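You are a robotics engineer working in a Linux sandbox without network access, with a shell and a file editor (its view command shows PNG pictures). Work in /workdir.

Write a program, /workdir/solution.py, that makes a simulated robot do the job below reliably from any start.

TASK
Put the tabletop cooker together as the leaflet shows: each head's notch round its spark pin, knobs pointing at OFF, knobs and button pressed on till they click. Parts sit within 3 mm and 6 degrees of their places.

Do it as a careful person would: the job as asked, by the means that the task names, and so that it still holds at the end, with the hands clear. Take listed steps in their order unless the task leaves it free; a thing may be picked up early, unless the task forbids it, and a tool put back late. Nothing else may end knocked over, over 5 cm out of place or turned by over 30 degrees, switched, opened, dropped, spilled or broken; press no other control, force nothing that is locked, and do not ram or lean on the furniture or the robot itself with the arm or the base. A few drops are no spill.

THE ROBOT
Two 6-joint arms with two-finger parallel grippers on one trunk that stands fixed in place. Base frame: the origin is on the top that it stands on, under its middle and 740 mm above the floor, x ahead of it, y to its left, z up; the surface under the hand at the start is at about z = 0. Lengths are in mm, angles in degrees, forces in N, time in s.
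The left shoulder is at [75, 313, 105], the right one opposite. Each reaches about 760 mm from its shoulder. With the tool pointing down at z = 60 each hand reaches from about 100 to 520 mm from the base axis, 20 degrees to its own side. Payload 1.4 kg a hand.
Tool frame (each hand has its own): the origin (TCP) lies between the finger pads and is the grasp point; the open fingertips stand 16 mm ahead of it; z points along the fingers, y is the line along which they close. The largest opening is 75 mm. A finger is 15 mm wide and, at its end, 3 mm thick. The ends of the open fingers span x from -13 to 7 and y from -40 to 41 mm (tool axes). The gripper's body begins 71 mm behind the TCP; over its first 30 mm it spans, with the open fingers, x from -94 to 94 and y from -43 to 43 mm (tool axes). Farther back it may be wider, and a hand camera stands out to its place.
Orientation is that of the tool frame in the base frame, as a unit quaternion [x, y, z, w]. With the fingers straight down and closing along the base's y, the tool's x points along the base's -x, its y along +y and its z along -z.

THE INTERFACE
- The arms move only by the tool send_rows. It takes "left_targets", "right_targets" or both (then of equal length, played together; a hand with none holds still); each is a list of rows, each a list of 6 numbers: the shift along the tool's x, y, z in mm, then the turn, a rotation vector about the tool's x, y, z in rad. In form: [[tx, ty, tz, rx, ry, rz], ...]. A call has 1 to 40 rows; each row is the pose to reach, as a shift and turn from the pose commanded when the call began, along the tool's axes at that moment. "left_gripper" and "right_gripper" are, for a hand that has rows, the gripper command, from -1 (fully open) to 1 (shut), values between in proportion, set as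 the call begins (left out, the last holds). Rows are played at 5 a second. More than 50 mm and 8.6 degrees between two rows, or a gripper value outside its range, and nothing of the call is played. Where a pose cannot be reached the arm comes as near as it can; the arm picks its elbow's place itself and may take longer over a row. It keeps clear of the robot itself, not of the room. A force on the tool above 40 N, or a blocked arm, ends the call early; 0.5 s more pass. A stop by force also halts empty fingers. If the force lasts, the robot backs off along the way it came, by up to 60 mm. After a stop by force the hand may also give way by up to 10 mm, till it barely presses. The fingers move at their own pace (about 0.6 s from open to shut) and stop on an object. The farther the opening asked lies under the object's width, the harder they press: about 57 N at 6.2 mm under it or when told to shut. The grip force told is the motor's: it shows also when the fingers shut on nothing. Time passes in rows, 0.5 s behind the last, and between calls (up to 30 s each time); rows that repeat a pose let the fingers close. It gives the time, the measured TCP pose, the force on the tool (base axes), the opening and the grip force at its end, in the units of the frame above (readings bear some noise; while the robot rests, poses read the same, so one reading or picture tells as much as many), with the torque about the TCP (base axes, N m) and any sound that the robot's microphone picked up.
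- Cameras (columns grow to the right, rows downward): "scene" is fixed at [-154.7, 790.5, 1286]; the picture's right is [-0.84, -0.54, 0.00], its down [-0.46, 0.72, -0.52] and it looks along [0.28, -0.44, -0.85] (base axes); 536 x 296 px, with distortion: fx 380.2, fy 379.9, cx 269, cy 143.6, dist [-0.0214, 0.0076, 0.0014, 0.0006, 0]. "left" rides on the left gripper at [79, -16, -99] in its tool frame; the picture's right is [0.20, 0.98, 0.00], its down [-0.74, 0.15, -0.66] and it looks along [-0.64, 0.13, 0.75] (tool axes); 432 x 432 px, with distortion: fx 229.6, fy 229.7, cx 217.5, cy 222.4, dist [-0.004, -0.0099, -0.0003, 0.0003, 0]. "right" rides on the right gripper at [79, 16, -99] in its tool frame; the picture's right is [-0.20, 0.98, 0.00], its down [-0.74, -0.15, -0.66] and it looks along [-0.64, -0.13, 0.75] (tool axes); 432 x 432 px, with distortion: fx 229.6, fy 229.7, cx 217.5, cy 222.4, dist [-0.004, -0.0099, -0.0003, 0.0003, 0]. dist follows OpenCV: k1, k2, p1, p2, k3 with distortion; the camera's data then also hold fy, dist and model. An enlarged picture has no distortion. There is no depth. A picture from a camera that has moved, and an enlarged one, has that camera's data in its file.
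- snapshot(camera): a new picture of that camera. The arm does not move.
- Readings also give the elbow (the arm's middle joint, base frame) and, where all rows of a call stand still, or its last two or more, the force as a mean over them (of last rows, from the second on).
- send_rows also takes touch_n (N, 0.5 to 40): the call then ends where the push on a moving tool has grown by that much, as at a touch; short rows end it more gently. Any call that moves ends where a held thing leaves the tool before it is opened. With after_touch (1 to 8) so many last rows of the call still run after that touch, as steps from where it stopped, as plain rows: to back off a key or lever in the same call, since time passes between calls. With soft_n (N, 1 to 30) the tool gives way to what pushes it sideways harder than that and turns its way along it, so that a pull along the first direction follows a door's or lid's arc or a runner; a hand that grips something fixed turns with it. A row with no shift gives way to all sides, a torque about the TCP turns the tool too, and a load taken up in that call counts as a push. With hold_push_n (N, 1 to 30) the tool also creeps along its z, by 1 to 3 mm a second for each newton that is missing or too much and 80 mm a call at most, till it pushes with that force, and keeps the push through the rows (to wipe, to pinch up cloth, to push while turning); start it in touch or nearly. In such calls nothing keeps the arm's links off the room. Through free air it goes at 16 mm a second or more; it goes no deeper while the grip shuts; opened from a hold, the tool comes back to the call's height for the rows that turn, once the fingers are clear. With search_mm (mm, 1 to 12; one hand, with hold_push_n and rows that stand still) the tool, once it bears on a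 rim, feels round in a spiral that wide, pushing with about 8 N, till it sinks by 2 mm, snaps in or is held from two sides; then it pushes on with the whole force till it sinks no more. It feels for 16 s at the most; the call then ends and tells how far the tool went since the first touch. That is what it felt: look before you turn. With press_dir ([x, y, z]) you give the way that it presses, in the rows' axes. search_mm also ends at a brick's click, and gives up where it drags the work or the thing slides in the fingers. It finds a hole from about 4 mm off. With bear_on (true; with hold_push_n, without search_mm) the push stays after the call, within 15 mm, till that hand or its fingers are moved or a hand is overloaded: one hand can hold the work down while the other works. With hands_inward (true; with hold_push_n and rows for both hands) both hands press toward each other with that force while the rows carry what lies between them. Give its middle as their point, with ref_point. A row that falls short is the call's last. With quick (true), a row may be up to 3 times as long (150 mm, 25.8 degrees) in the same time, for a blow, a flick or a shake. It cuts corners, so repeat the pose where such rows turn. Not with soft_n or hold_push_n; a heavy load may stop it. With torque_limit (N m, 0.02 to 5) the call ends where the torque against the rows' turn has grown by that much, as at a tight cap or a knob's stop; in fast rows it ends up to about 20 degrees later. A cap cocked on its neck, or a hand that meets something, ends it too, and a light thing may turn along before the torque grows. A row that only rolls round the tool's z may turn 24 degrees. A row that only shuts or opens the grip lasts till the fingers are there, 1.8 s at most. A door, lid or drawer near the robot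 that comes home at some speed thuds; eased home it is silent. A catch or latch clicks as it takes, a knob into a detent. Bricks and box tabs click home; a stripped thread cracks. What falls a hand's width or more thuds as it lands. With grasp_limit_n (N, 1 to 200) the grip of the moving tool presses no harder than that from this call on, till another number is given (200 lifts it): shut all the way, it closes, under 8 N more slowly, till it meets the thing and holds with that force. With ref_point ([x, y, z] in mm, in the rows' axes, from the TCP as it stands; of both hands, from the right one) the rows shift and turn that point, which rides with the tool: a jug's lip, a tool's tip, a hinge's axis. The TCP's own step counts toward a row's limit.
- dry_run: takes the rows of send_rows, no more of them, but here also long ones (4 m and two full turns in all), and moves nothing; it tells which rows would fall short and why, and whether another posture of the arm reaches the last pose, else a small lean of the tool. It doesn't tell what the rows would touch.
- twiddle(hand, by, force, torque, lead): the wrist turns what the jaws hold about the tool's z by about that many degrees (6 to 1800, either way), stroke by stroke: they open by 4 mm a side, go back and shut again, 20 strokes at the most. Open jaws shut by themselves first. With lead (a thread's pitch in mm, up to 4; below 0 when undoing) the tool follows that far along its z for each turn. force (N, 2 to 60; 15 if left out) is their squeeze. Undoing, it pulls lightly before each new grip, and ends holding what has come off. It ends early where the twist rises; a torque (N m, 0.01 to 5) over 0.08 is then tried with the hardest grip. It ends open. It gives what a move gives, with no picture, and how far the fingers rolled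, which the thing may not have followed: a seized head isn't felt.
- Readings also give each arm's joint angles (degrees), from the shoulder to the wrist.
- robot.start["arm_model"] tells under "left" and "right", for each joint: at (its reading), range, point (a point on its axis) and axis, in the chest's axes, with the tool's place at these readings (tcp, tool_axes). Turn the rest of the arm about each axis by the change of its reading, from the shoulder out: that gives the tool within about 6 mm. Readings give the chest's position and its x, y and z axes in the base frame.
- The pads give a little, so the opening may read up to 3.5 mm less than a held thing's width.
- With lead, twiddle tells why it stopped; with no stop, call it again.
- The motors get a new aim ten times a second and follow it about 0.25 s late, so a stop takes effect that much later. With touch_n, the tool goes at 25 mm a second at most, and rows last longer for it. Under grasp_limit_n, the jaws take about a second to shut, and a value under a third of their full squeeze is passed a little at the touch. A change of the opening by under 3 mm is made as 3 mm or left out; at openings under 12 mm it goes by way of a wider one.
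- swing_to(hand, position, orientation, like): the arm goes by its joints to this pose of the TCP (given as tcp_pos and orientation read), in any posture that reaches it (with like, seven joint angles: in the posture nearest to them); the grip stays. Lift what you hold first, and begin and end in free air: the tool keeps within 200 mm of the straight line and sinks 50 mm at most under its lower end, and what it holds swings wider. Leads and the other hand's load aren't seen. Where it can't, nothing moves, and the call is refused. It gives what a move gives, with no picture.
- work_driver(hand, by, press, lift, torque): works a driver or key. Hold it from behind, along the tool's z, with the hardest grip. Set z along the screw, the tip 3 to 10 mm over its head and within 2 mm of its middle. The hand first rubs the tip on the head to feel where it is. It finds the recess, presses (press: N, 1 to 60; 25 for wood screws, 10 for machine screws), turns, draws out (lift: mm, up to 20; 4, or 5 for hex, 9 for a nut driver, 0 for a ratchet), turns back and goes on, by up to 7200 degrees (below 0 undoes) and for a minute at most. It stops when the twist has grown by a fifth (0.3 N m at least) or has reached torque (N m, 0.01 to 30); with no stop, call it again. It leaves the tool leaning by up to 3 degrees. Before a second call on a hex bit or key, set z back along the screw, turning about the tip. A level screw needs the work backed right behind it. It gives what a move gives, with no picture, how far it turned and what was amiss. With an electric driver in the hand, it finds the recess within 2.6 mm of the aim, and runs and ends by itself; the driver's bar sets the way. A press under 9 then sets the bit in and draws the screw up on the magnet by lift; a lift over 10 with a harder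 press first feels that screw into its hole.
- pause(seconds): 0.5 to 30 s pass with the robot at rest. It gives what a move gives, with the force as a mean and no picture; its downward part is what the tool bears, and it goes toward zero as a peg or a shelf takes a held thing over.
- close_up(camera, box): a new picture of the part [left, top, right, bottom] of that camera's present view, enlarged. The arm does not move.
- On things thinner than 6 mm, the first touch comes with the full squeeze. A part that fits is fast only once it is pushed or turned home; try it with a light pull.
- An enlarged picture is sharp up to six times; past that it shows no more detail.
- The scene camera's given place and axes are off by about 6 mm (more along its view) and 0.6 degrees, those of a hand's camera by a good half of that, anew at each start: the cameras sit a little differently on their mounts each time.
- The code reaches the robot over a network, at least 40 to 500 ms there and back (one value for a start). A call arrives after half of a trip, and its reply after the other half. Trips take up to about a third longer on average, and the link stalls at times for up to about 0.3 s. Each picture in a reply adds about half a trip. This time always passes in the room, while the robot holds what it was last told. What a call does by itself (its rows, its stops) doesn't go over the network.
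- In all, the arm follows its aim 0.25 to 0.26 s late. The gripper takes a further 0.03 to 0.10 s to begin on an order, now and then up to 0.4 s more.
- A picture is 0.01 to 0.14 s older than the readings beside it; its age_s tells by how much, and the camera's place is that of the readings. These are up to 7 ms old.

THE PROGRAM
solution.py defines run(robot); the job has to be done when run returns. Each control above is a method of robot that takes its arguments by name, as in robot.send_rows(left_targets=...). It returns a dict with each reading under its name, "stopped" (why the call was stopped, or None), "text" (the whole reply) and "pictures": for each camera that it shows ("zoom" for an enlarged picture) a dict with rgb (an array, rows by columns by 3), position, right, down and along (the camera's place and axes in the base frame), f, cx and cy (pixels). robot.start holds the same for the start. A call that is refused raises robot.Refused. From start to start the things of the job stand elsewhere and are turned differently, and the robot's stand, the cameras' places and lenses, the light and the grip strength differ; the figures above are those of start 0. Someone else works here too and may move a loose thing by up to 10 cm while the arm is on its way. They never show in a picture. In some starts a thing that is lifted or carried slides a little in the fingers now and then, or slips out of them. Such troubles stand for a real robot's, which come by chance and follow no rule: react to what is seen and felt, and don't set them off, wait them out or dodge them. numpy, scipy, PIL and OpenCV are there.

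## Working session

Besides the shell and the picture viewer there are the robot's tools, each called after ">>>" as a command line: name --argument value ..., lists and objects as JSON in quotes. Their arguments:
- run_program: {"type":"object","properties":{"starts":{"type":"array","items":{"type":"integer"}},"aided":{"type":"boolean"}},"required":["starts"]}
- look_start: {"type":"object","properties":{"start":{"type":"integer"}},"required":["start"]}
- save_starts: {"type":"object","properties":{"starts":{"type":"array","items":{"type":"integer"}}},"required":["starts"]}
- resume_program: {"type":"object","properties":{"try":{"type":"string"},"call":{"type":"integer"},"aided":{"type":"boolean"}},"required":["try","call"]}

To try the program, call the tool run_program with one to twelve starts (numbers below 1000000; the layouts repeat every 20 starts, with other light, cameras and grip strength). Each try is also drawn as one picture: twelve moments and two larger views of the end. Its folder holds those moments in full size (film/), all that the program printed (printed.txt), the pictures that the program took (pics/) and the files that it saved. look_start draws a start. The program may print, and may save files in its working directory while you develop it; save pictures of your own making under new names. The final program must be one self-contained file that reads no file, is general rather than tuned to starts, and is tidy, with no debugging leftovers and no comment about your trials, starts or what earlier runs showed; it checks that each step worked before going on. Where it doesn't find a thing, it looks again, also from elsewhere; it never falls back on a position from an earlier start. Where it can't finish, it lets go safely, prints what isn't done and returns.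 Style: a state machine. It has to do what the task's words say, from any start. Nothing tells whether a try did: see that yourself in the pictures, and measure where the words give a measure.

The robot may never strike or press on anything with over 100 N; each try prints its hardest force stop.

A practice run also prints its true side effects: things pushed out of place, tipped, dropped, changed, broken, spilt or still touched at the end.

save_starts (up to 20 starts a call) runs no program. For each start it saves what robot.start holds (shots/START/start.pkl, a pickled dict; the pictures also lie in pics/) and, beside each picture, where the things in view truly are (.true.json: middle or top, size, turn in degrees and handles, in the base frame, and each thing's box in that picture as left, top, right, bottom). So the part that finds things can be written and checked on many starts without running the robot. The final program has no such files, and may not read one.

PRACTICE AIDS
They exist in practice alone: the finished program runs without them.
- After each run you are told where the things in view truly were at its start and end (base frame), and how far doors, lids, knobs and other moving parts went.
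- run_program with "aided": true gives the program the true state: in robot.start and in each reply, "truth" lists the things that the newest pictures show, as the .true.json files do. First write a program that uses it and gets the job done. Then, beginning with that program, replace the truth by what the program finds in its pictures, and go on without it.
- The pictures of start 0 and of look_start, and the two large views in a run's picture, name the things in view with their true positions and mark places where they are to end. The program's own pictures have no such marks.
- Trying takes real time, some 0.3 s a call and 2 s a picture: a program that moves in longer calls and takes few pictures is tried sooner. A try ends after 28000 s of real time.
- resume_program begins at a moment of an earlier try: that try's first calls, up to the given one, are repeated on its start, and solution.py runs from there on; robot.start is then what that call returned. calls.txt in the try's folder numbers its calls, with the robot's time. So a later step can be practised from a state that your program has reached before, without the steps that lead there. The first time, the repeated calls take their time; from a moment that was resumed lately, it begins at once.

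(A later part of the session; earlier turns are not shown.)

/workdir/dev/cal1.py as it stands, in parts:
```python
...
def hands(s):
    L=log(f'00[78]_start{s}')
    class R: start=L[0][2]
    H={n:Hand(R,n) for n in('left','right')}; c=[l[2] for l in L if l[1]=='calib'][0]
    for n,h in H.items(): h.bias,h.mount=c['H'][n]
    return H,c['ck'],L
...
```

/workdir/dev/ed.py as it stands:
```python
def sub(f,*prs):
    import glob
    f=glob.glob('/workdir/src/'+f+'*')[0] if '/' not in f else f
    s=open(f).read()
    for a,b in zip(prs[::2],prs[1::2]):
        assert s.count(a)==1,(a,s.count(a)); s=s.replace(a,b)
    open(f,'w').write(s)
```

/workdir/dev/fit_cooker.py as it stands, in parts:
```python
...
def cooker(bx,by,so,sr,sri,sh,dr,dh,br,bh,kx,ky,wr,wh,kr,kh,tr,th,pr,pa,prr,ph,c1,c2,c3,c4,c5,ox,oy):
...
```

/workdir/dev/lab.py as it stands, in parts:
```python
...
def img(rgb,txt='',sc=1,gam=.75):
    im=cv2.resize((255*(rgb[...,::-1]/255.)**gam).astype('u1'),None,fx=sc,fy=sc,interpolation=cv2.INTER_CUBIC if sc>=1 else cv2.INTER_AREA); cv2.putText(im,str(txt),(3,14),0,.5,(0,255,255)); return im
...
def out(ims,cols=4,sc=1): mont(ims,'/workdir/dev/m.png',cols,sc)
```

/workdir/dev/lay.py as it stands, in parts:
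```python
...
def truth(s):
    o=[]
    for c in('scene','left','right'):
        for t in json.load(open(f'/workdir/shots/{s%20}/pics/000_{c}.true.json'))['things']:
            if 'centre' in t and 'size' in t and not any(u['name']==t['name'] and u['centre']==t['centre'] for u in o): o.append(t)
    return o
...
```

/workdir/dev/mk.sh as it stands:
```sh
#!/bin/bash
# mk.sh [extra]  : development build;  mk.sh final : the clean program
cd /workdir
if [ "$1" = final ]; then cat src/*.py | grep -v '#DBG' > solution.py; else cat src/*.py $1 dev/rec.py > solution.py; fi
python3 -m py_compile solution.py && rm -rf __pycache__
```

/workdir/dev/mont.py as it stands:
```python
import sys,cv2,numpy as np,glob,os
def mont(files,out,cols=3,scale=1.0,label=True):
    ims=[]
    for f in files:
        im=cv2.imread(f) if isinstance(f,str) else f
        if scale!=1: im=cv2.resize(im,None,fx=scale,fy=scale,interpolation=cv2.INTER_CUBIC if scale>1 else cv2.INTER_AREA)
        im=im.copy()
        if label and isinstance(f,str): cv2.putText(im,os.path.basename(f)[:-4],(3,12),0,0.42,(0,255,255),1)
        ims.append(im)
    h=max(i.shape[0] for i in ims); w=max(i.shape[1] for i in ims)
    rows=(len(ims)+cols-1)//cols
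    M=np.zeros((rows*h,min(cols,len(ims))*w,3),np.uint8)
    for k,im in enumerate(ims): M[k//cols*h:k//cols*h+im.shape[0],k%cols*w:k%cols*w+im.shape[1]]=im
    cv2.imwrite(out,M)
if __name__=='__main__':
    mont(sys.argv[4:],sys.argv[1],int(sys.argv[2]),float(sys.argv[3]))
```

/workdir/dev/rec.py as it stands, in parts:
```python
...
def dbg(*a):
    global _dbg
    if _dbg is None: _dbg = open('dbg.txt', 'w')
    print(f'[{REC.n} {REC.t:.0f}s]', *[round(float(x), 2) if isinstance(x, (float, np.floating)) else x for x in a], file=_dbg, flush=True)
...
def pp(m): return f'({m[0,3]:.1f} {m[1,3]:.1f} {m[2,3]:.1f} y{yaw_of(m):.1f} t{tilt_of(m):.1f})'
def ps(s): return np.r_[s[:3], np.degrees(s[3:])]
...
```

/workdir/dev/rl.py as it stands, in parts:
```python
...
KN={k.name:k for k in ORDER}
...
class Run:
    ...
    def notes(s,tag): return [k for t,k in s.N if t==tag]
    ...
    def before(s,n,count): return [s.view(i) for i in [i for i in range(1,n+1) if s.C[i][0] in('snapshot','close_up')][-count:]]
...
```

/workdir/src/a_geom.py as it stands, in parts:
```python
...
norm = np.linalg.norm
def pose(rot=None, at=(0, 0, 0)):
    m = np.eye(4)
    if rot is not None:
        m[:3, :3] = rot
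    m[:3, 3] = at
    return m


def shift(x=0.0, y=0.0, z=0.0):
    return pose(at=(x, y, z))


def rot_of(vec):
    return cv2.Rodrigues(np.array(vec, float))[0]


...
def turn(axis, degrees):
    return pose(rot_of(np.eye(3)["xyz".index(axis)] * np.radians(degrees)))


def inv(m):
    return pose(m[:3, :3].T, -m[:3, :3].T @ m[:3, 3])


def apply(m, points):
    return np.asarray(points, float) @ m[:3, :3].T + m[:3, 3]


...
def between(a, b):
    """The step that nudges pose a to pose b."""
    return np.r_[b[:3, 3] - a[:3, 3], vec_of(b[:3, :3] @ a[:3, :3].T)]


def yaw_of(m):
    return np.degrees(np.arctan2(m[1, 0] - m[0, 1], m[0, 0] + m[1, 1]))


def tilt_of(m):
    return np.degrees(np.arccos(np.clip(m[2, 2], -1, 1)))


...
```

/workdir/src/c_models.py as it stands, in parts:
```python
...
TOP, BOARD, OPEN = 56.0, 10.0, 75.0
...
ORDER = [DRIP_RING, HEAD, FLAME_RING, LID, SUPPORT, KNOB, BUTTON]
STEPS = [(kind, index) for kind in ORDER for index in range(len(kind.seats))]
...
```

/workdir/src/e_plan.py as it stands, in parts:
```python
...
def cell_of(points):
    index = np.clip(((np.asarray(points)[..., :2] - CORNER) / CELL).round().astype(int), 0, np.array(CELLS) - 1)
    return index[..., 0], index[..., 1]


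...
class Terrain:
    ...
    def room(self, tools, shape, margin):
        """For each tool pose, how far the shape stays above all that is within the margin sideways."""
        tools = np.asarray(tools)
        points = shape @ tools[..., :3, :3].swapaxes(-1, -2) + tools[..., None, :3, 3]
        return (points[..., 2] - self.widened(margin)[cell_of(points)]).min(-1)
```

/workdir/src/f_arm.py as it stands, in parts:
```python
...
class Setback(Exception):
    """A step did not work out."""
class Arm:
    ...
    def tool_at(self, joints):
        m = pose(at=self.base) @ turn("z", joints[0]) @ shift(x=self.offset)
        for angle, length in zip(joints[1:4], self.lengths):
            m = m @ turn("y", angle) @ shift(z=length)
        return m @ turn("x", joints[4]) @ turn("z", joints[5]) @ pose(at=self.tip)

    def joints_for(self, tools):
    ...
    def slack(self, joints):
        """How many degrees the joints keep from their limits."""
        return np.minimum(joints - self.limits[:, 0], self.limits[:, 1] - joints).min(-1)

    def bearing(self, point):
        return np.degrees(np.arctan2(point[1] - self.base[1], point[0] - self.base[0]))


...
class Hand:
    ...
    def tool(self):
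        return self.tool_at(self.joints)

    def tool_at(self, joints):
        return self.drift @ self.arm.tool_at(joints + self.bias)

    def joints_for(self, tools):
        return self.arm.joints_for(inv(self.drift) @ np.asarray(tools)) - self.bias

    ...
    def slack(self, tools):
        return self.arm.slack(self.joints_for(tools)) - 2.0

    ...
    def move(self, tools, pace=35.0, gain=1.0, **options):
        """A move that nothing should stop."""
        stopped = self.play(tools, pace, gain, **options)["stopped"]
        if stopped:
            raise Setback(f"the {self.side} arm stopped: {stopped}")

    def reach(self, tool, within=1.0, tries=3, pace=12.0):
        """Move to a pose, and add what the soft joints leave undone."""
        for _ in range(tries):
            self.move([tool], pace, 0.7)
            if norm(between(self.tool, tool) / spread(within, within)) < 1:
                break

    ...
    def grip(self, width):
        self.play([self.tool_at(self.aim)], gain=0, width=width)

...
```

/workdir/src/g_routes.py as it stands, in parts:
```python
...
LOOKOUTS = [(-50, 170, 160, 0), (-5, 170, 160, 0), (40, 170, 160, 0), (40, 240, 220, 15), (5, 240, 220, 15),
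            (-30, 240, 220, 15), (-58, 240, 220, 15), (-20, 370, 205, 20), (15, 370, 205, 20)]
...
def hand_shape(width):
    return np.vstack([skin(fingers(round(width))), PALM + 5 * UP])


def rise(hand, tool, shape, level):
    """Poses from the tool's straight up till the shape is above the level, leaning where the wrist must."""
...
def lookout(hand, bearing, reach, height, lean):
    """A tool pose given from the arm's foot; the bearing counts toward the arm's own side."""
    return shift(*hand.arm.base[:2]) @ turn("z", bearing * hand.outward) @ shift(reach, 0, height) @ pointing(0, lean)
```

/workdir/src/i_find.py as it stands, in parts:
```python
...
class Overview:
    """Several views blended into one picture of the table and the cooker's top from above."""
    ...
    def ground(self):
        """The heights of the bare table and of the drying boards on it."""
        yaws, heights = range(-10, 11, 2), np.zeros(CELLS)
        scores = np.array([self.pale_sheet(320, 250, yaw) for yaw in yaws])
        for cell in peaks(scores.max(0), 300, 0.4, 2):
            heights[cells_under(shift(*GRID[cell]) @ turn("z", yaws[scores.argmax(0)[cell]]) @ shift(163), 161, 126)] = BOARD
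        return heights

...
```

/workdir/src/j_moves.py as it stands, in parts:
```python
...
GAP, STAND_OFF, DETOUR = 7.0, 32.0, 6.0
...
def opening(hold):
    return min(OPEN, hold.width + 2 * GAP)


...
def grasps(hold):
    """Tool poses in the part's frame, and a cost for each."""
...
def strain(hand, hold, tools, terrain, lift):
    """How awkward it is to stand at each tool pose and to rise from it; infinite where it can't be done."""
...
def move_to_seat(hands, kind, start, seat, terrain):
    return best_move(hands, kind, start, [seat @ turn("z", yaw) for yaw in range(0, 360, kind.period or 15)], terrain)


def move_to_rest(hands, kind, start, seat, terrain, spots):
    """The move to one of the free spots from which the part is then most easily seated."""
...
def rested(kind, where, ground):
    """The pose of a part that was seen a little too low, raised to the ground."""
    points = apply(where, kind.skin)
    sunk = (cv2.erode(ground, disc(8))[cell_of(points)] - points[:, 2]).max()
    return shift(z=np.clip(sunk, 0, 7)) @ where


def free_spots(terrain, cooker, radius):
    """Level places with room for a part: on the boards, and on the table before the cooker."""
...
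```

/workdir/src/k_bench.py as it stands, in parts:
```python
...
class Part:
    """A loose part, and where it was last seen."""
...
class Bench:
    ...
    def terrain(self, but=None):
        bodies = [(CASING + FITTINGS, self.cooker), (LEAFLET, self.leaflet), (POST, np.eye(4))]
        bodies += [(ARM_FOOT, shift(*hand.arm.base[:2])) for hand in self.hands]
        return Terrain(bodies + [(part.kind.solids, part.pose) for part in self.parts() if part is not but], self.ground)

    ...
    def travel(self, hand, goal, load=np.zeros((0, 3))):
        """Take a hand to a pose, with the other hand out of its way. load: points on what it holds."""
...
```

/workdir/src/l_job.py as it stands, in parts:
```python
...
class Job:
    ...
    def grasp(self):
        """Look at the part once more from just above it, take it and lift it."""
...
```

View /workdir/dev/m.png

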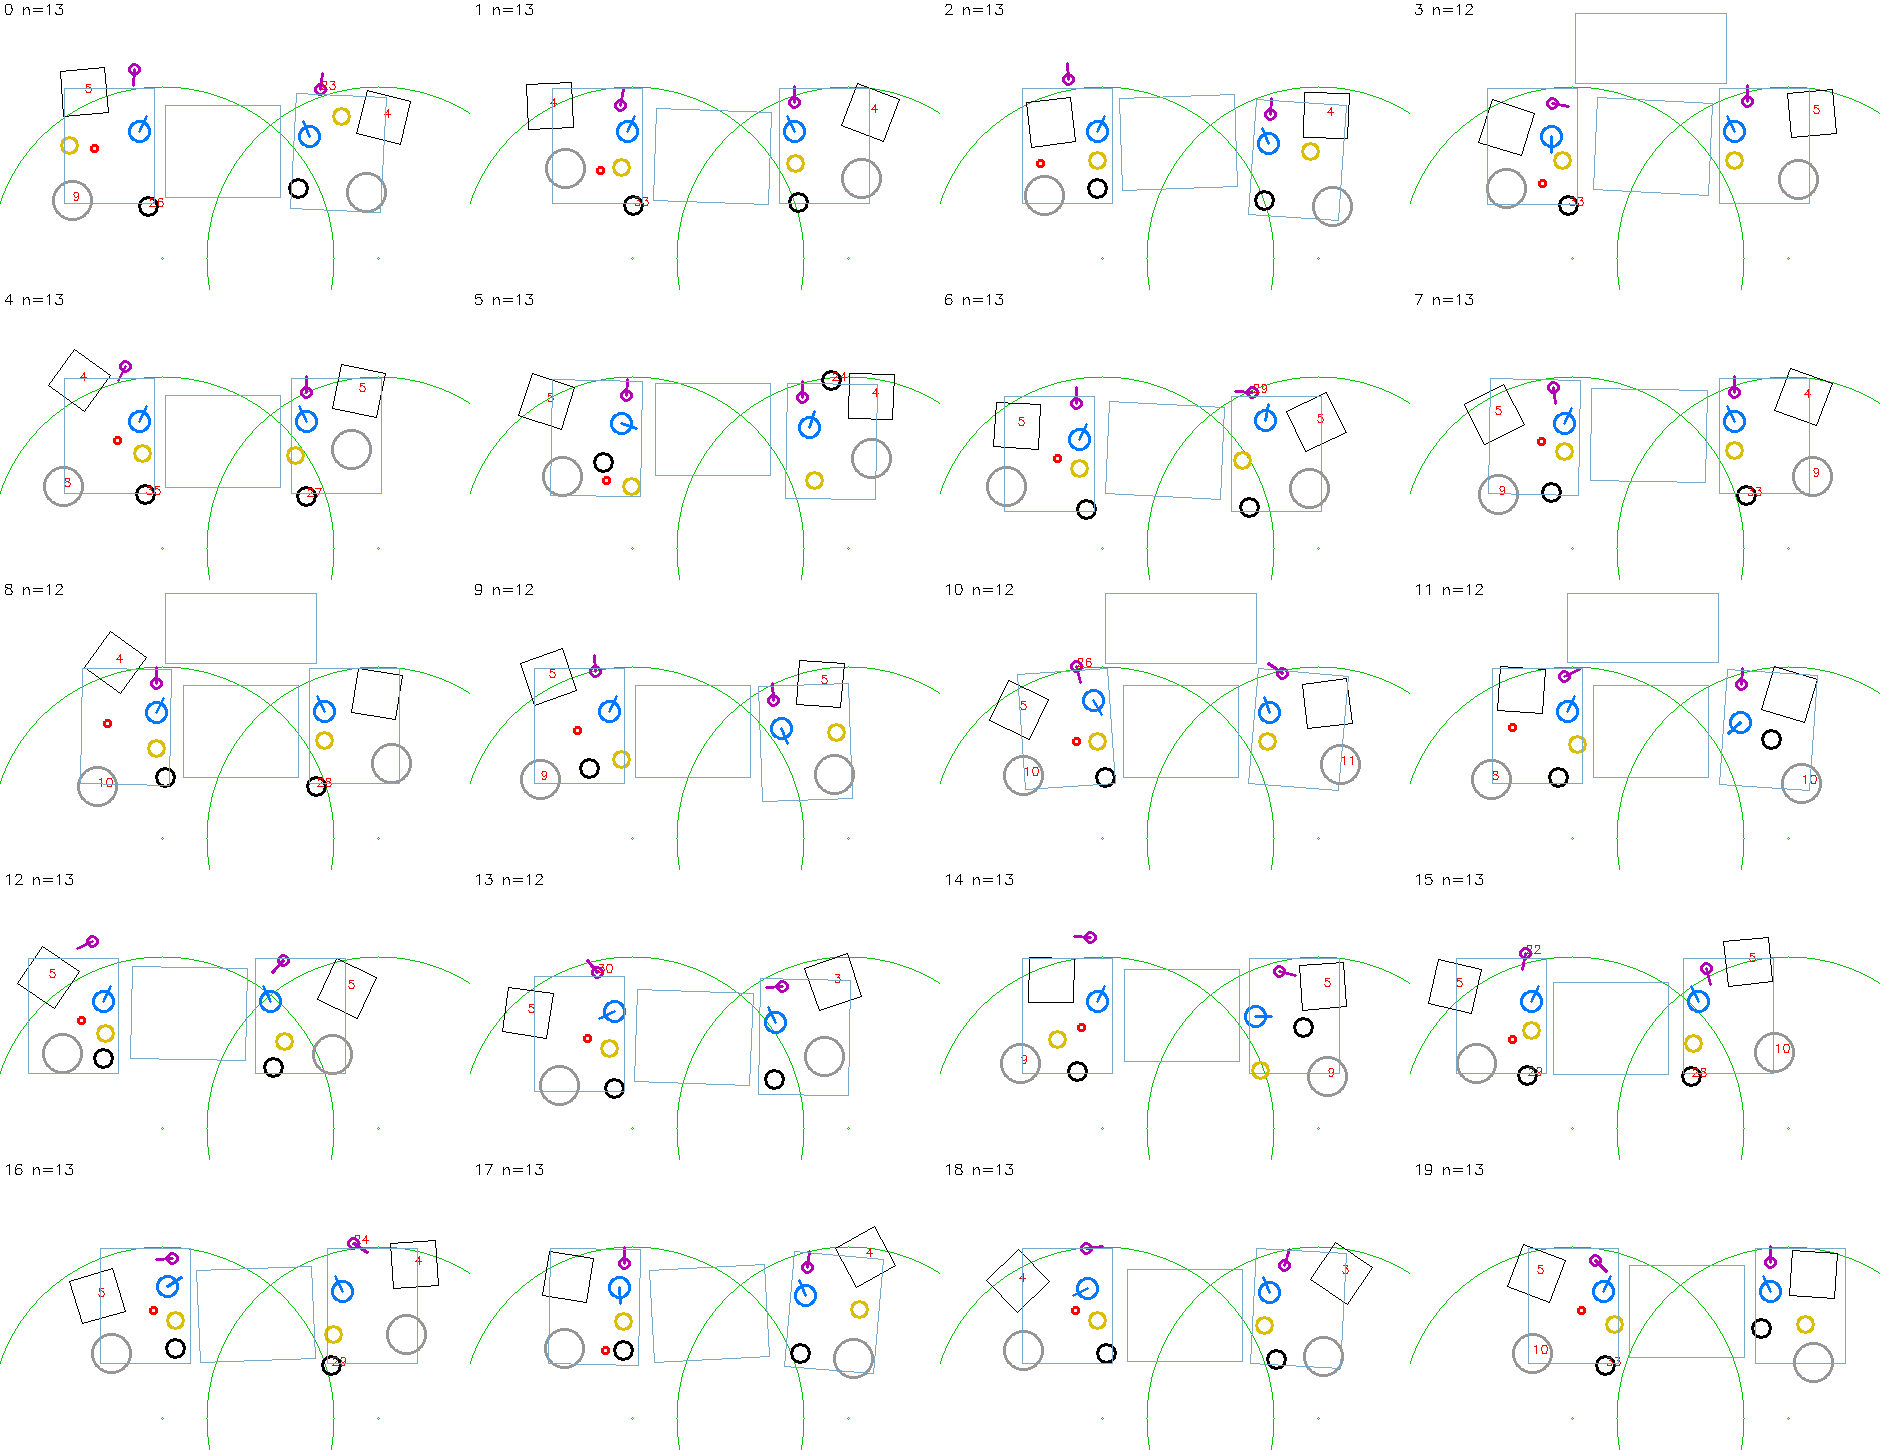

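```bash
cd /workdir/dev; export OMP_NUM_THREADS=1 OPENBLAS_NUM_THREADS=1; cat > /tmp/e.py <<'EOF'
import sys; sys.path.insert(0,'/workdir/dev')
from ed import sub
sub('f_',
'''        self.limits[0], self.limits[2, 0] = (-110, 110), 12
''','''        self.limits[0], self.limits[1:3, 0] = (-110, 110), (-42, 12)
''',
'''            step = between(self.arm.tool_at(track[-1]), self.arm.tool_at(goal))
            count = 1 + int(max(norm(step[:3]) / pace, np.degrees(norm(step[3:])) / 7.0))
''','''            way = [self.arm.tool_at(joints) for joints in np.linspace(track[-1], goal, 5)]
            steps = norm(np.reshape([between(a, b) for a, b in zip(way, way[1:])], (-1, 2, 3)), axis=2)
            count = 1 + int(len(steps) * (steps / [pace, np.radians(7.5)]).max())
''')
sub('j_',
'abs(sway) / 20 + (roll','(sway / 15) ** 2 + (roll')
EOF
python3 /tmp/e.py
cat > p2.py <<'EOF'
from rl import *
def lean_of(g): return round(np.degrees(np.arctan2(-g[2,0],-g[2,2])))
for r in sys.argv[2:]:
    R=Run(r); L=R.notes('loose')[0]; b=R.bench; b.ground=L['ground']; b.leaflet=L['leaflet']; b.loose=[Part(KN[n],m) for n,m in L['parts']]
    for kind,index in STEPS:
        ps_=[p for p in b.loose if p.kind is kind]
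        if not ps_: continue
        p=min(ps_,key=lambda p:p.pose[1,3])
        for it in range(5):
            T,seat=b.terrain(but=p),b.cooker@kind.seats[index]; st=rested(kind,p.pose,b.ground); t=time.time()
            m=d=move_to_seat(b.hands,kind,st,seat,T)
            if d.cost>DETOUR+5: m=min(d,move_to_rest(b.hands,kind,st,seat,T,free_spots(T,b.cooker,kind.radius)),key=lambda m:m.cost)
            if m.hand is None: print(r,kind.name,'NO MOVE',pp(p.pose)); break
            if it or d.cost>float(sys.argv[1]): print(r,kind.name,index,pp(p.pose),m.hand.side,'%.1f %.1f'%(d.cost,m.cost),m.hold.width,'lean',lean_of(m.grasp),'seat' if m is d else pp(m.goal),m.hand.joints_for([p.pose@m.grasp,m.goal@m.grasp]).round().astype(int).tolist(),'%.0fs'%(time.time()-t))
            if m is d: break
            p.pose=shift(*m.goal[:2,3],b.ground[cell_of(m.goal[:3,3])])@turn('z',yaw_of(m.goal))
        b.loose.remove(p); b.seated[kind,index]=kind.seats[index]
h=b.hands[0]; print([round(h.joints_for(lookout(h,*l))[1]) for l in LOOKOUTS])
EOF
python3 p2.py 7 0 1 2 4 10 12 13 17 | sed 's/, /,/g'
```

```text
0 lid 1 (207.3 338.0 5.2 y4.3 t24.3) left 20.8 20.8 52 lean -15 seat [[-15,-33,140,62,-17,38],[-30,15,84,83,-15,88]] 1s
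0 knob 0 (523.8 -139.7 1.2 y-7.5 t23.3) right 22.1 20.5 35 lean 40 (160.0 208.0 1.5 y30.0 t5.0) [[12,46,50,67,-22,-13],[79,33,75,35,2,8]] 1s
0 knob 0 (160.0 208.0 0.0 y30.0 t0.0) left 2.0 2.0 11.5 lean 0 seat [[-26,-22,130,74,0,-58],[-44,20,76,86,0,-46]] 0s
0 knob 1 (587.2 375.9 1.1 y174.6 t1.0) left inf 26.3 35 lean 35 (452.0 466.0 10.0 y-90.0 t0.0) [[14,55,36,75,30,58],[19,18,96,35,-15,-24]] 1s
0 knob 1 (452.0 466.0 10.0 y-90.0 t0.0) left 3.3 3.3 11.5 lean 0 seat [[17,34,66,82,0,105],[-19,2,98,83,0,-21]] 0s
1 lid 1 (213.4 294.3 7.0 y0.1 t32.2) left 32.4 32.4 52 lean -50 seat [[9,7,114,79,9,-2],[-52,19,97,71,-49,82]] 0s
4 lid 1 (211.5 345.5 8.2 y0.1 t33.4) left 25.4 25.4 52 lean -40 seat [[31,2,117,75,15,5],[-40,20,89,81,-38,73]] 1s
4 knob 1 (567.4 400.5 0.7 y154.3 t0.6) left inf 13.0 35 lean 20 (160.0 94.0 0.0 y30.0 t0.0) [[11,53,37,73,-8,-26],[-60,-13,127,50,11,25]] 1s
4 knob 1 (160.0 94.0 0.0 y30.0 t0.0) left 2.5 2.5 11.5 lean 0 seat [[-51,-5,118,69,1,-85],[-19,1,98,82,1,-23]] 0s
10 knob 1 (533.2 370.3 8.6 y-164.3 t26.2) left inf 23.2 35 lean 40 (370.0 448.0 11.5 y-90.0 t5.0) [[11,53,35,83,14,23],[18,4,112,38,-22,-35]] 1s
10 knob 1 (370.0 448.0 10.0 y-90.0 t0.0) left 3.5 3.5 11.5 lean 0 seat [[19,17,91,74,1,110],[-28,6,93,83,1,-27]] 0s
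12 pan support 0 (450.7 -213.9 -0.1 y65.9 t4.2) right 12.1 7.9 6 lean 0 (122.0 -82.0 10.0 y180.0 t0.0) [[5,43,48,84,-3,30],[80,10,95,73,1,-8]] 0s
12 pan support 0 (122.0 -82.0 0.0 y180.0 t0.0) left 1.1 1.1 6 lean 10 seat [[-83,37,57,73,0,8],[-22,32,54,83,-5,-20]] 0s
12 knob 0 (526.7 -37.5 5.3 y138.4 t1.9) right inf 12.6 35 lean 20 (136.0 96.0 0.0 y-150.0 t0.0) [[30,56,29,74,0,-2],[79,23,86,50,-8,-23]] 1s
12 knob 0 (136.0 96.0 0.0 y-150.0 t0.0) left 2.0 2.0 11.5 lean 0 seat [[-83,-5,117,66,-1,68],[-31,8,90,80,-1,-29]] 0s
12 knob 1 (582.5 494.6 -1.3 y113.3 t2.2) left inf 29.3 35 lean -35 (136.0 96.0 3.0 y-90.0 t10.0) [[34,50,58,55,32,-111],[-68,26,91,85,2,-6]] 1s
12 knob 1 (136.0 96.0 0.0 y-90.0 t0.0) left 1.0 1.0 11.5 lean 0 seat [[-76,2,111,65,-1,16],[0,-1,100,79,-1,2]] 0s
13 knob 1 (487.6 395.2 8.6 y41.9 t30.9) left inf 14.1 35 lean 30 (342.0 498.0 10.0 y60.0 t0.0) [[10,50,42,86,-7,-1],[38,0,115,33,4,6]] 1s
13 knob 1 (342.0 498.0 10.0 y60.0 t0.0) left 1.1 1.1 11.5 lean 0 seat [[39,25,79,73,-1,-22],[-25,-11,108,80,-1,-24]] 0s
[-15,-15,-13,-8,-9,-10,-9,13,14]
```

```bash
cd /workdir/dev; export OMP_NUM_THREADS=1 OPENBLAS_NUM_THREADS=1; cat > p1.py <<'EOF'
from rl import *
R=Run(sys.argv[1]); L=R.notes('loose')[0]; b=R.bench; b.ground=L['ground']; b.leaflet=L['leaflet']; b.loose=[Part(KN[n],m) for n,m in L['parts']]
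p=min([p for p in b.loose if p.kind.name==sys.argv[2]],key=lambda p:p.pose[1,3]*int(sys.argv[3])); b.loose.remove(p); b.loose=[q for q in b.loose if ORDER.index(q.kind)>=ORDER.index(p.kind)]
T=b.terrain(); st=rested(p.kind,p.pose,b.ground); print(pp(p.pose),pp(st),st[:3,2],apply(st,p.kind.skin)[:,2].min())
h=min(b.hands,key=lambda h:norm(h.arm.base-st[:3,3]))
print('    ',' '.join('%3d'%x for x in range(-60,66,5)))
for hold in p.kind.holds+p.kind.spare_holds:
    tools,c=grasps(hold); W=st@tools; sl=np.min([h.slack(m) for m in (W,shift(z=20)@W,W@shift(z=-32))],0); room=T.room(W,hand_shape(opening(hold)),2); print(hold[:3])
    for a,s,r,j in zip(hold.yaws,sl.reshape(-1,26),room.reshape(-1,26),h.joints_for(W).reshape(-1,26,6)):
        if ((s>0)&(r>-9)).any(): print('%4d'%a,' '.join('%3.0f'%y if x>0 else '   ' for x,y in zip(s,r)).rstrip(),'|',j[s>0][[0,-1]][:,4:].round().astype(int).tolist())
EOF
python3 p1.py 1 lid -1;  python3 p1.py 12 knob -1; python3 - <<'EOF'
import sys; sys.argv=['x']
from rl import *
print(Run(1).bench.hands[0].arm.limits.tolist())
EOF
```

```text
(213.4 294.3 7.0 y0.1 t32.2) (213.4 294.3 8.5 y0.1 t32.2) [-0.53 -0.01  0.85] 0.0
     -60 -55 -50 -45 -40 -35 -30 -25 -20 -15 -10  -5   0   5  10  15  20  25  30  35  40  45  50  55  60  65
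((0, 0, 9.5), 2.5, 52)
   0 -24 -19 -13  -9 -11 -21 -31 -69 -79 -89 | [[1, -1], [0, -2]]
  15  -2  -1   0  -5 -17 -26 -65 -74 -83 -93 | [[9, 0], [7, -8]]
  30  -5  -2  -0 -14 -22 -61 -68 -77 -86 -95 | [[18, 1], [13, -13]]
  45  -8  -4 -13 -19 -57 -63 -70 -77 -85 -94 | [[26, 2], [19, -19]]
(582.5 494.6 -1.3 y113.3 t2.2) (582.5 494.6 0.7 y113.3 t2.2) [-0.03 -0.02  1.  ] -1.1102230246251565e-16
     -60 -55 -50 -45 -40 -35 -30 -25 -20 -15 -10  -5   0   5  10  15  20  25  30  35  40  45  50  55  60  65
((0, 0, 22), 14.5, 11.5)
((0, 0, 19), 10, 35)
((0, 0, 9), 2.5, 35)
  15 -44 -34 -24 -13  -3   0 -51 | [[59, -87], [29, -94]]
  30     -35 -25 -14  -4   0 -61 -110 -119 -161 -169 | [[51, -114], [7, -115]]
 210                                                                         -61  -7  -4 -14 -28 -41 -55 -68 | [[25, 60], [58, 53]]
[[-110.0, 110.0], [-42.0, 118.0], [12.0, 161.22551220033645], [-74.22551220033645, 101.77448779966355], [-88.0, 88.0], [-118.0, 118.0]]
```

```bash
cd /workdir/dev; export OMP_NUM_THREADS=1 OPENBLAS_NUM_THREADS=1; cat > p3.py <<'EOF'
from rl import *
ims=[]
for r in sys.argv[1:]:
    r,_,i=r.partition(':'); i=int(i or 0)
    R=Run(r); L=R.notes('loose')[i]; b=R.bench; b.ground=L['ground']; b.leaflet=L['leaflet']; b.loose=[Part(KN[n],m) for n,m in L['parts']]
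    S=R.notes('survey')[i]; o=Overview(R.before(S['n'],S['count']),R.ck); print(r,pp(b.leaflet),pp(b.cooker))
    im=img(np.clip(np.exp(o.colours),0,255).astype('u1')); im[cv2.morphologyEx(b.terrain().heights,cv2.MORPH_GRADIENT,np.ones((2,2)))>8]=(0,255,0); ims.append(im[::-1,::-1].copy())
out(ims,2,1)
EOF
python3 p3.py 12 0; python3 - <<'EOF'
from lay import *
for s in (3,8,10,11): print([(t['name'],t['centre'],t['size'],t['yaw']) for t in truth(s) if 'leaf' in t['name'] or t['name'].endswith('cooker')])
EOF
ls ../runs/012_start12/ ../runs/012_start12/film
```

```text
12 (536.0 236.0 0.0 y0.0 t0.0) (368.0 226.0 56.0 y-0.2 t0.0)
0 (534.0 120.0 0.0 y0.0 t0.0) (348.6 130.2 56.0 y-0.0 t0.0)
[('tabletop cooker', [370.0, 75.0, 41.0], [320.0, 256.0, 81.0], -93.0), ('cooker leaflet', [643.0, 80.0, 133.0], [420.0, 193.0, 265.0], -90.0)]
[('tabletop cooker', [358.0, 80.0, 41.0], [320.0, 256.0, 81.0], -90.0), ('cooker leaflet', [643.0, 80.0, 133.0], [420.0, 193.0, 265.0], -90.0)]
[('tabletop cooker', [358.0, 80.0, 41.0], [320.0, 256.0, 81.0], -90.0), ('cooker leaflet', [643.0, 80.0, 133.0], [420.0, 193.0, 265.0], -90.0)]
[('tabletop cooker', [358.0, 80.0, 41.0], [320.0, 256.0, 81.0], -90.0), ('cooker leaflet', [645.0, 103.0, 133.0], [420.0, 193.0, 265.0], -90.0)]
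../runs/012_start12/:
calls.txt
dbg.txt
film
film.png
log.pkl
pics
printed.txt
solution.py

../runs/012_start12/film:
00_0s.png
01_25s.png
02_65s.png
03_89s.png
04_136s.png
05_176s.png
06_240s.png
07_299s.png
08_413s.png
09_512s.png
10_668s.png
11_725s.png
```

View /workdir/dev/m.png

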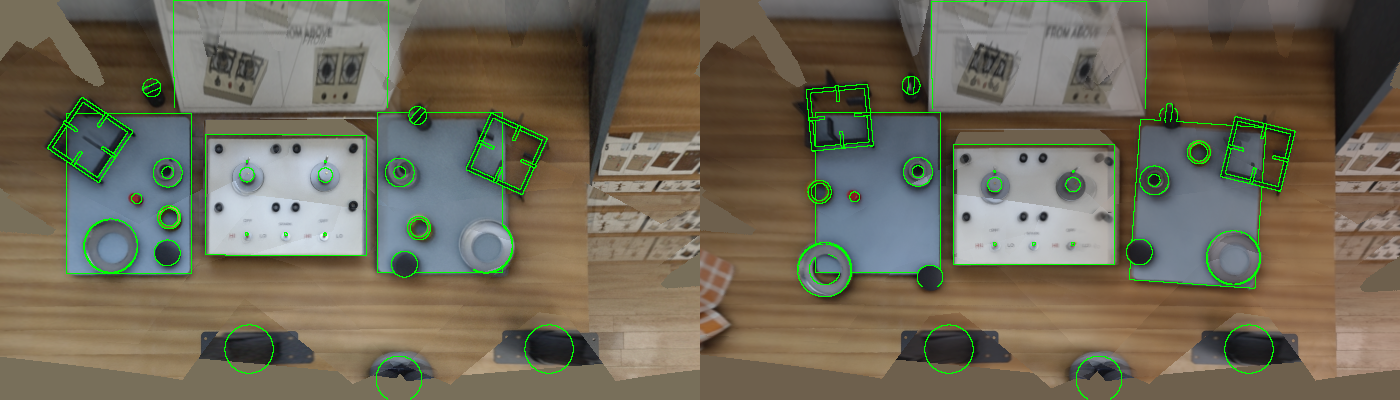

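```bash
cd /workdir/dev; export OMP_NUM_THREADS=1 OPENBLAS_NUM_THREADS=1; cat >> p1.py <<'EOF'
for y,l in eval(sys.argv[4]) if len(sys.argv)>4 else []:
    w=W[list(hold.yaws).index(y)*26+(l+60)//5]; sh=hand_shape(opening(hold)); P=apply(w,sh); d=P[:,2]-T.widened(2)[cell_of(P)]
    print(y,l,[h.joints_for(m).round().astype(int).tolist() for m in (w,shift(z=20)@w,w@shift(z=-32))],d.min().round(),sh[d.argmin()],P[d.argmin()].round())
EOF
python3 p1.py 12 knob -1 '[(270,15),(270,20),(270,25),(270,30),(270,35),(285,25),(285,30)]' | tail -7;  python3 p1.py 0 knob -1 '[(195,20),(195,25),(210,25),(225,25),(225,30),(240,30)]' | tail -6
```

```text
270 15 [[20, 72, 0, 88, -3, -2], [20, 70, 0, 90, -3, -2], [20, 69, 0, 92, -3, -2]] -150.0 [-36.6  -52.23 -55.  ] [618. 452.  83.]
270 20 [[20, 57, 31, 68, -3, -2], [20, 58, 24, 73, -3, -2], [20, 53, 31, 71, -3, -2]] -147.0 [-40.67 -52.44 -55.  ] [615. 451.  86.]
270 25 [[20, 49, 46, 56, -3, -1], [20, 49, 42, 60, -3, -1], [20, 45, 48, 58, -3, -2]] -151.0 [-56.95 -53.3  -55.  ] [622. 453.  94.]
270 30 [[20, 44, 57, 45, -3, -1], [20, 43, 54, 49, -3, -1], [20, 38, 60, 47, -3, -1]] -151.0 [-65.89 -53.23 -53.58] [623. 453.  99.]
270 35 [[20, 39, 67, 34, -4, -1], [20, 38, 64, 38, -4, -1], [20, 34, 70, 37, -4, -1]] -132.0 [-65.89 -53.23 -53.58] [616. 450. 101.]
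285 25 [[19, 50, 44, 58, -10, -16], [19, 50, 40, 62, -10, -16], [18, 46, 46, 61, -10, -17]] -137.0 [-32.53 -52.01 -55.  ] [613. 453.  83.]
285 30 [[18, 45, 55, 47, -11, -16], [18, 44, 52, 51, -11, -16], [18, 40, 58, 50, -12, -16]] -135.0 [-36.6  -52.23 -55.  ] [611. 451.  85.]
195 20 [[8, 59, 27, 76, -2, -3], [8, 60, 20, 82, -2, -3], [8, 55, 27, 80, -2, -3]] -197.0 [-51.17 -45.93 -36.56] [627. 335.  71.]
195 25 [[8, 50, 43, 64, -2, -3], [8, 50, 39, 68, -2, -3], [8, 46, 45, 67, -2, -3]] -184.0 [-58.53 -49.58 -45.07] [625. 331.  85.]
210 25 [[7, 51, 42, 65, -9, -18], [7, 51, 37, 70, -9, -18], [6, 47, 43, 69, -9, -18]] -178.0 [-52.88 -53.09 -55.  ] [628. 335.  92.]
225 25 [[6, 54, 37, 70, -15, -33], [6, 54, 32, 75, -15, -33], [5, 50, 37, 74, -15, -34]] -169.0 [-28.46 -51.8  -55.  ] [619. 334.  81.]
225 30 [[5, 48, 49, 60, -18, -33], [5, 48, 45, 65, -18, -33], [4, 44, 50, 64, -18, -34]] -169.0 [-40.67 -52.44 -55.  ] [623. 336.  87.]
240 30 [[4, 53, 39, 70, -24, -48], [4, 53, 35, 75, -24, -48], [2, 50, 39, 74, -24, -50]] -178.0 [-24.39 -51.58 -55.  ] [623. 335.  79.]
```

```bash
cd /workdir/dev; export OMP_NUM_THREADS=1 OPENBLAS_NUM_THREADS=1; cat > /tmp/e.py <<'EOF'
import sys; sys.path.insert(0,'/workdir/dev')
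from ed import sub
sub('j_',
'''# A way to take a part to a goal: grasp is the tool's pose in the part's frame.
Move = collections.namedtuple("Move", "cost hand hold grasp goal")
NO_MOVE = Move(np.inf, None, None, None, None)
''','''# A way to take a part to a goal: grasp is the tool's pose in the part's frame. Where room is short
# the open hand comes in with a cant to one side, and the part follows as the fingers shut.
Move = collections.namedtuple("Move", "cost hand hold grasp cant goal", defaults=[None] * 5)
NO_MOVE = Move(np.inf)
CANTS = [shift(z=10) @ turn("x", angle) @ shift(z=-10) for angle in (0, -7, 7)]
''',
'''def tipped(kind, grasp):
    """The pose in which a part is let go on a level spot: tipped, if the hand can't lean enough to level it."""
    lean = np.degrees(np.arctan2(-grasp[2, 0], -grasp[2, 2]))
    where = pose(rot_of(grasp[:3, 1] * np.radians(lean - np.clip(lean, -25, 35))))
''','''def excess_lean(grasp):
    """By how many degrees a grasp leans more than a hand can while it holds the part level."""
    lean = np.degrees(np.arctan2(-grasp[..., 2, 0], -grasp[..., 2, 2]))
    return lean - np.clip(lean, -22, 35)


def tipped(kind, grasp):
    """The pose in which a part is let go on a level spot."""
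    where = pose(rot_of(grasp[:3, 1] * np.radians(excess_lean(grasp))))
''',
'''        cost = cost + strain(hand, hold, start @ tools, terrain, 20)
''','''        takes = np.array([strain(hand, hold, start @ tools @ cant, terrain, 20) + tilt_of(cant) / 2 for cant in CANTS])
        cost = np.where(resting | (abs(excess_lean(tools)) < 1), cost + takes.min(0), np.inf)
''',
'''tools[i], goals[total.argmin()] @ tip)''','''tools[i], CANTS[takes[:, i].argmin()], goals[total.argmin()] @ tip)''')
sub('g_',
'''    """Poses from the tool's straight up till the shape is above the level, leaning where the wrist must."""
    track = [tool]
    while apply(track[-1], shape)[:, 2].min() < level:
''','''    """Poses from the tool's upward till the shape is above the level or the arm can go no higher."""
    track = [tool]
    while apply(track[-1], shape)[:, 2].min() < level and len(track) < 50:
''',
'''        if not fine.any() or len(track) > 50:
            return None
''','''        if not fine.any():
            break
''',
'''    """Poses that take the hand up, across at the lowest safe height, and down to the goal."""
    for level in range(20 if norm(between(hand.tool, goal)[:2]) < 40 else 68, 220, 8):
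        up, down = rise(hand, hand.tool, shape, level), rise(hand, goal, shape, level)
        if up is None or down is None:
            break
        across = [hand.tool_at(joints) for joints in np.linspace(*hand.joints_for([up[-1], down[-1]]), 30)]
        if terrain.room(across, shape, 14).min() > 12:
            return up[1:] + down[::-1]
''','''    """Poses that take the hand up, across at the lowest safe height, and down to the goal.

    Where the straight way across is barred, the hand draws in toward the arm's foot.
    """
    inward = [lookout(hand, hand.arm.bearing(end[:3, 3]) * hand.outward, 300, 190, 15) for end in (hand.tool, goal)]
    levels = range(20 if norm(between(hand.tool, goal)[:2]) < 40 else 68, 200, 8)
    for (margin, gap), via, level in itertools.product(((14, 12), (2, 3)), ([], inward), levels):
        up, down = rise(hand, hand.tool, shape, level), rise(hand, goal, shape, level)
        stops = hand.joints_for([up[-1], *via, down[-1]])
        across = [hand.tool_at(joints) for ends in zip(stops, stops[1:]) for joints in np.linspace(*ends, 30)]
        if terrain.room(across, shape, margin).min() > gap:
            return up[1:] + via + down[::-1]
''')
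sub('k_','''rise(hand, hand.tool, hand_shape(OPEN), 130) or [hand.tool @ shift(z=-STAND_OFF)], 20)''','''rise(hand, hand.tool, hand_shape(OPEN), 130), 20)''')
EOF
python3 /tmp/e.py;  python3 p2.py 7 0 1 4 10 12 | sed 's/, /,/g' | grep -v 'lean 0 seat'
```

```text
0 lid 1 (207.3 338.0 5.2 y4.3 t24.3) left 10.2 10.2 52 lean -10 seat [[-4,-35,139,62,-8,34],[-27,19,76,88,-10,76]] 0s
0 knob 0 (523.8 -139.7 1.2 y-7.5 t23.3) right 15.6 15.6 11.5 lean 35 seat [[19,56,27,85,6,29],[68,19,78,67,31,68]] 3s
0 knob 1 (587.2 375.9 1.1 y174.6 t1.0) left inf 26.3 35 lean 35 (452.0 466.0 10.0 y-90.0 t0.0) [[14,55,36,75,30,58],[19,18,96,35,-15,-24]] 3s
1 lid 1 (213.4 294.3 7.0 y0.1 t32.2) left 27.0 27.0 52 lean -15 seat [[44,-36,145,61,30,-31],[-39,19,78,86,-14,83]] 1s
4 lid 1 (211.5 345.5 8.2 y0.1 t33.4) left 17.7 17.7 52 lean -20 seat [[-11,-35,141,59,-17,29],[-32,15,86,82,-19,84]] 1s
4 knob 1 (567.4 400.5 0.7 y154.3 t0.6) left inf 13.0 35 lean 20 (160.0 94.0 0.0 y30.0 t0.0) [[11,53,37,73,-8,-26],[-60,-13,127,50,11,25]] 3s
10 knob 1 (533.2 370.3 8.6 y-164.3 t26.2) left inf 23.2 35 lean 40 (370.0 448.0 11.5 y-90.0 t5.0) [[11,53,35,83,14,23],[18,4,112,38,-22,-35]] 3s
12 pan support 0 (450.7 -213.9 -0.1 y65.9 t4.2) right 12.1 7.9 6 lean 0 (122.0 -82.0 10.0 y180.0 t0.0) [[5,43,48,84,-3,30],[80,10,95,73,1,-8]] 1s
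12 pan support 0 (122.0 -82.0 0.0 y180.0 t0.0) left 1.1 1.1 6 lean 10 seat [[-83,37,57,73,0,8],[-22,32,54,83,-5,-20]] 0s
12 knob 0 (526.7 -37.5 5.3 y138.4 t1.9) right inf 12.6 35 lean 20 (136.0 96.0 0.0 y-150.0 t0.0) [[30,56,29,74,0,-2],[79,23,86,50,-8,-23]] 3s
12 knob 1 (582.5 494.6 -1.3 y113.3 t2.2) left inf 29.6 35 lean -35 (136.0 96.0 3.9 y-90.0 t13.0) [[34,50,58,55,32,-111],[-69,23,94,82,2,-7]] 2s
[-13,-14,-14,-9,-9,-8,-7,14,14]
```

```bash
cd /workdir/dev; export OMP_NUM_THREADS=1 OPENBLAS_NUM_THREADS=1; cat > /tmp/e.py <<'EOF'
import sys; sys.path.insert(0,'/workdir/dev')
from ed import sub
sub('c_','for y in (-212, 212)','for y in (-207, 207)')
sub('j_','for angle in (0, -7, 7)]','for angle in (0, -5, 5, -10, 10)]',
'shift(z=10) @ turn("x", angle) @ shift(z=-10) for','shift(z=10 - abs(angle) / 7) @ turn("x", angle) @ shift(z=-10) for',
'''            total = cost[i] + onward + tip[2, 3] / 3 + strain(hand, hold, goals @ tip @ tools[i], terrain, lift)
''','''            total = cost[i] + onward + tip[2, 3] / 3 + care * strain(hand, hold, goals @ tip @ tools[i], terrain, lift)
''',
'''    holds, lift, onward = (kind.holds + kind.spare_holds, 25, onward) if resting else (kind.holds, kind.entries[0] + 20, 0)
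''','''    if resting:
        holds, lift, care = kind.holds + kind.spare_holds, 25, 1
    else:
        holds, lift, care, onward = kind.holds, kind.entries[0] + 20, 2, 0
''')
EOF
python3 /tmp/e.py; sed -i "s/'lean',lean_of(m.grasp),/'lean',lean_of(m.grasp),'cant',round(tilt_of(m.cant)),/" p2.py; python3 p2.py 7 0 1 4 10 12 | sed 's/, /,/g' | grep -v 'lean 0 cant 0 seat'
```

```text
0 lid 1 (207.3 338.0 5.2 y4.3 t24.3) left 13.0 13.0 52 lean -5 cant 10 seat [[48,-33,141,61,20,-35],[-25,18,77,88,-5,78]] 2s
0 knob 0 (523.8 -139.7 1.2 y-7.5 t23.3) right 20.0 18.5 11.5 lean 35 cant 5 (280.0 -154.0 10.0 y30.0 t0.0) [[19,56,27,85,6,29],[34,-24,133,35,1,8]] 4s
0 knob 0 (280.0 -154.0 10.0 y30.0 t0.0) right 2.9 2.9 11.5 lean 5 cant 0 seat [[32,4,104,65,-1,7],[56,33,56,87,3,60]] 0s
0 knob 1 (587.2 375.9 1.1 y174.6 t1.0) left inf 22.9 11.5 lean 25 cant 10 (160.0 152.0 0.0 y180.0 t0.0) [[9,51,39,68,5,11],[-64,-25,131,64,-23,-64]] 4s
1 lid 1 (213.4 294.3 7.0 y0.1 t32.2) left 21.5 21.5 52 lean -15 cant 10 seat [[44,-36,145,61,30,-31],[-39,19,78,86,-14,83]] 2s
4 lid 1 (211.5 345.5 8.2 y0.1 t33.4) left 16.4 16.4 52 lean 0 cant 10 seat [[69,-49,153,63,31,-73],[-21,19,74,88,1,65]] 2s
4 pan support 0 (496.7 -249.2 1.3 y78.9 t5.2) right 7.2 7.2 6 lean 20 cant 0 seat [[8,27,73,67,5,21],[41,35,48,83,-16,-45]] 0s
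4 knob 1 (567.4 400.5 0.7 y154.3 t0.6) left inf 13.1 35 lean 20 cant 0 (160.0 94.0 0.0 y30.0 t0.0) [[11,53,37,73,-8,-26],[-60,-13,127,50,11,25]] 4s
10 knob 1 (533.2 370.3 8.6 y-164.3 t26.2) left inf 23.3 35 lean 40 cant 0 (370.0 448.0 11.5 y-90.0 t5.0) [[11,53,35,83,14,23],[18,4,112,38,-22,-35]] 4s
12 pan support 0 (450.7 -213.9 -0.1 y65.9 t4.2) right 15.1 8.1 6 lean 0 cant 0 (122.0 -82.0 10.0 y180.0 t0.0) [[5,43,48,84,-3,30],[80,10,95,73,1,-8]] 2s
12 pan support 0 (122.0 -82.0 0.0 y180.0 t0.0) left 1.3 1.3 6 lean 10 cant 0 seat [[-83,37,57,73,0,8],[-22,32,54,83,-5,-20]] 0s
12 knob 0 (526.7 -37.5 5.3 y138.4 t1.9) right inf 12.8 35 lean 20 cant 0 (136.0 96.0 0.0 y-150.0 t0.0) [[30,56,29,74,0,-2],[79,23,86,50,-8,-23]] 4s
12 knob 1 (582.5 494.6 -1.3 y113.3 t2.2) left inf 20.2 35 lean 20 cant 10 (284.0 488.0 10.0 y120.0 t0.0) [[20,57,31,68,-3,-2],[42,-3,115,46,3,12]] 4s
[-13,-14,-14,-9,-9,-8,-7,14,14]
```

```bash
cd /workdir/dev; export OMP_NUM_THREADS=1 OPENBLAS_NUM_THREADS=1; cat > /tmp/e.py <<'EOF'
import sys; sys.path.insert(0,'/workdir/dev')
from ed import sub
sub('j_',
'''        takes = np.array([strain(hand, hold, start @ tools @ cant, terrain, 20) + tilt_of(cant) / 2 for cant in CANTS])
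''','''        takes = np.array([strain(hand, hold, start @ tools @ cant, terrain, 20) + tilt_of(cant) / 2
                          for cant in CANTS if tilt_of(cant) * hold.width < 400])
''',
'''        _, _, elbow, _, sway, roll = hand.joints_for(tools[able]).T
        cost[able] = ((sway / 15) ** 2 + (roll / 70) ** 2 + np.maximum(0, 35 - elbow) / 10 + np.maximum(0, 5 - slack[able]) / 2
                      + np.clip(-wide, 0, 3) + np.where(tight > -4, 3 * np.maximum(0, -tight), np.inf))
''','''        joints = hand.joints_for(tools[able])
        _, shoulder, elbow, _, sway, roll = joints.T
        cramp = np.maximum(0, [(35 - elbow) / 10, (-25 - shoulder) / 5, (5 - slack[able]) / 2]).sum(0)
        brush = np.clip(-wide, 0, 3) + np.where(tight > -4, 3 * np.maximum(0, -tight), np.inf)
        again = sum(8 * (norm(joints - failed, axis=1) < 30) for failed in hand.failures)
        cost[able] = (sway / 15) ** 2 + (roll / 70) ** 2 + cramp + brush + again
''')
sub('f_','''        self.bias, self.drift, self.clicked = np.zeros(6), np.eye(4), False
''','''        self.bias, self.drift = np.zeros(6), np.eye(4)
        self.clicked, self.failures = False, []
''',
'''    def read(self, reply):
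''','''    def failure(self, tool, reason):
        """A setback that is laid to the arm's posture, so that the next plan tries another."""
        self.failures.append(self.joints_for(tool))
        return Setback(reason)

    def read(self, reply):
''')
sub('l_',
'''        bench, part, kind, (_, hand, hold, grasp, _) = self.bench, self.part, self.part.kind, self.move
        hand.grip(opening(hold))
        bench.travel(hand, part.pose @ grasp @ shift(z=-STAND_OFF - 10))
        hand.reach(part.pose @ grasp @ shift(z=-STAND_OFF), 2.0)
''','''        bench, part, kind = self.bench, self.part, self.part.kind
        _, hand, hold, grasp, cant, _ = self.move
        hand.grip(opening(hold))
        bench.travel(hand, part.pose @ grasp @ cant @ shift(z=-STAND_OFF - 10))
        hand.reach(part.pose @ grasp @ cant @ shift(z=-STAND_OFF), 2.0)
''',
'''        hand.move([found.pose @ grasp @ shift(z=-STAND_OFF + 8)], 12)
        hand.reach(found.pose @ grasp, 1.2)
        dbg('at', ps(between(np.eye(4), inv(found.pose @ grasp) @ hand.tool)), hand.force)  #DBG
        held = inv(hand.tool) @ found.pose
''','''        take = found.pose @ grasp @ cant
        hand.move([take @ shift(z=-STAND_OFF + 8)], 12)
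        hand.reach(take, 1.2)
        dbg('at', ps(between(np.eye(4), inv(take) @ hand.tool)), hand.force)  #DBG
        if norm(between(take, hand.tool)[:3]) > 10:
            raise hand.failure(take, f"the fingers do not get round the {kind.name}")
        held = cant @ inv(hand.tool) @ found.pose
''',
'''raise Setback(f"the fingers missed the {kind.name}")''','''raise hand.failure(take, f"the fingers missed the {kind.name}")''',
'''raise Setback(f"the {kind.name} and its seat are not both in view")''','''raise hand.failure(hand.tool, f"the {kind.name} and its seat are not both in view")''',
'''raise Setback(f"the {kind.name} does not come over its seat")''','''raise hand.failure(self.home, f"the {kind.name} does not come over its seat")''',
'''raise Setback(f"the {kind.name} does not go down")''','''raise hand.failure(self.home, f"the {kind.name} does not go down")''',
'''raise Setback(f"the {self.part.kind.name} does not click")''','''raise hand.failure(self.home, f"the {self.part.kind.name} does not click")''',
'''            if hand.tool[2, 3] - self.home[2, 3] < allowed:
''','''            proud = hand.tool[2, 3] - self.home[2, 3]
            if proud < allowed:
''',
'''                rub = [shift(*radius * turn("z", way)[:2, 0], -5) @ self.home for way in range(0, 390, 30)]
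                hand.move(rub + [shift(z=-7) @ self.home], 3, 0)
''','''                rub = [shift(*radius * turn("z", way)[:2, 0], proud - 5) for way in range(0, 390, 30)]
                hand.move(np.array(rub + [shift(z=proud - 5), shift(z=-7)]) @ self.home, 3, 0)
''',
'''            bench.seated[self.step] = where
''','''            bench.seated[self.step] = where
            for hand in bench.hands:
                hand.failures.clear()
''',
"""'goal', pp(self.move.goal), self.move.hand.joints_for([self.part.pose @ self.move.grasp,""","""'cant', round(tilt_of(self.move.cant)), 'goal', pp(self.move.goal), self.move.hand.joints_for([self.part.pose @ self.move.grasp @ self.move.cant,""")
EOF
python3 /tmp/e.py; sed -i "s/p.pose@m.grasp,/p.pose@m.grasp@m.cant,/" p2.py; python3 p2.py 7 0 1 4  | sed 's/, /,/g' | grep lid; ./mk.sh
```

```text
0 lid 1 (207.3 338.0 5.2 y4.3 t24.3) left 15.5 15.5 52 lean -10 cant 5 seat [[-6,-35,139,64,-8,47],[-27,19,76,88,-10,76]] 1s
1 lid 1 (213.4 294.3 7.0 y0.1 t32.2) left inf 32.5 52 lean -50 cant 5 (272.0 326.0 17.5 y-30.0 t28.0) [[6,7,113,80,5,-5],[0,21,95,87,-5,14]] 1s
1 lid 1 (272.0 326.0 10.0 y-30.0 t0.0) left 3.7 3.7 52 lean 5 cant 0 seat [[8,-3,115,64,0,-7],[-24,23,68,85,0,-7]] 0s
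4 lid 1 (211.5 345.5 8.2 y0.1 t33.4) left 24.1 24.1 52 lean -10 cant 5 seat [[77,-26,149,61,39,-57],[-27,19,77,88,-9,74]] 1s
```

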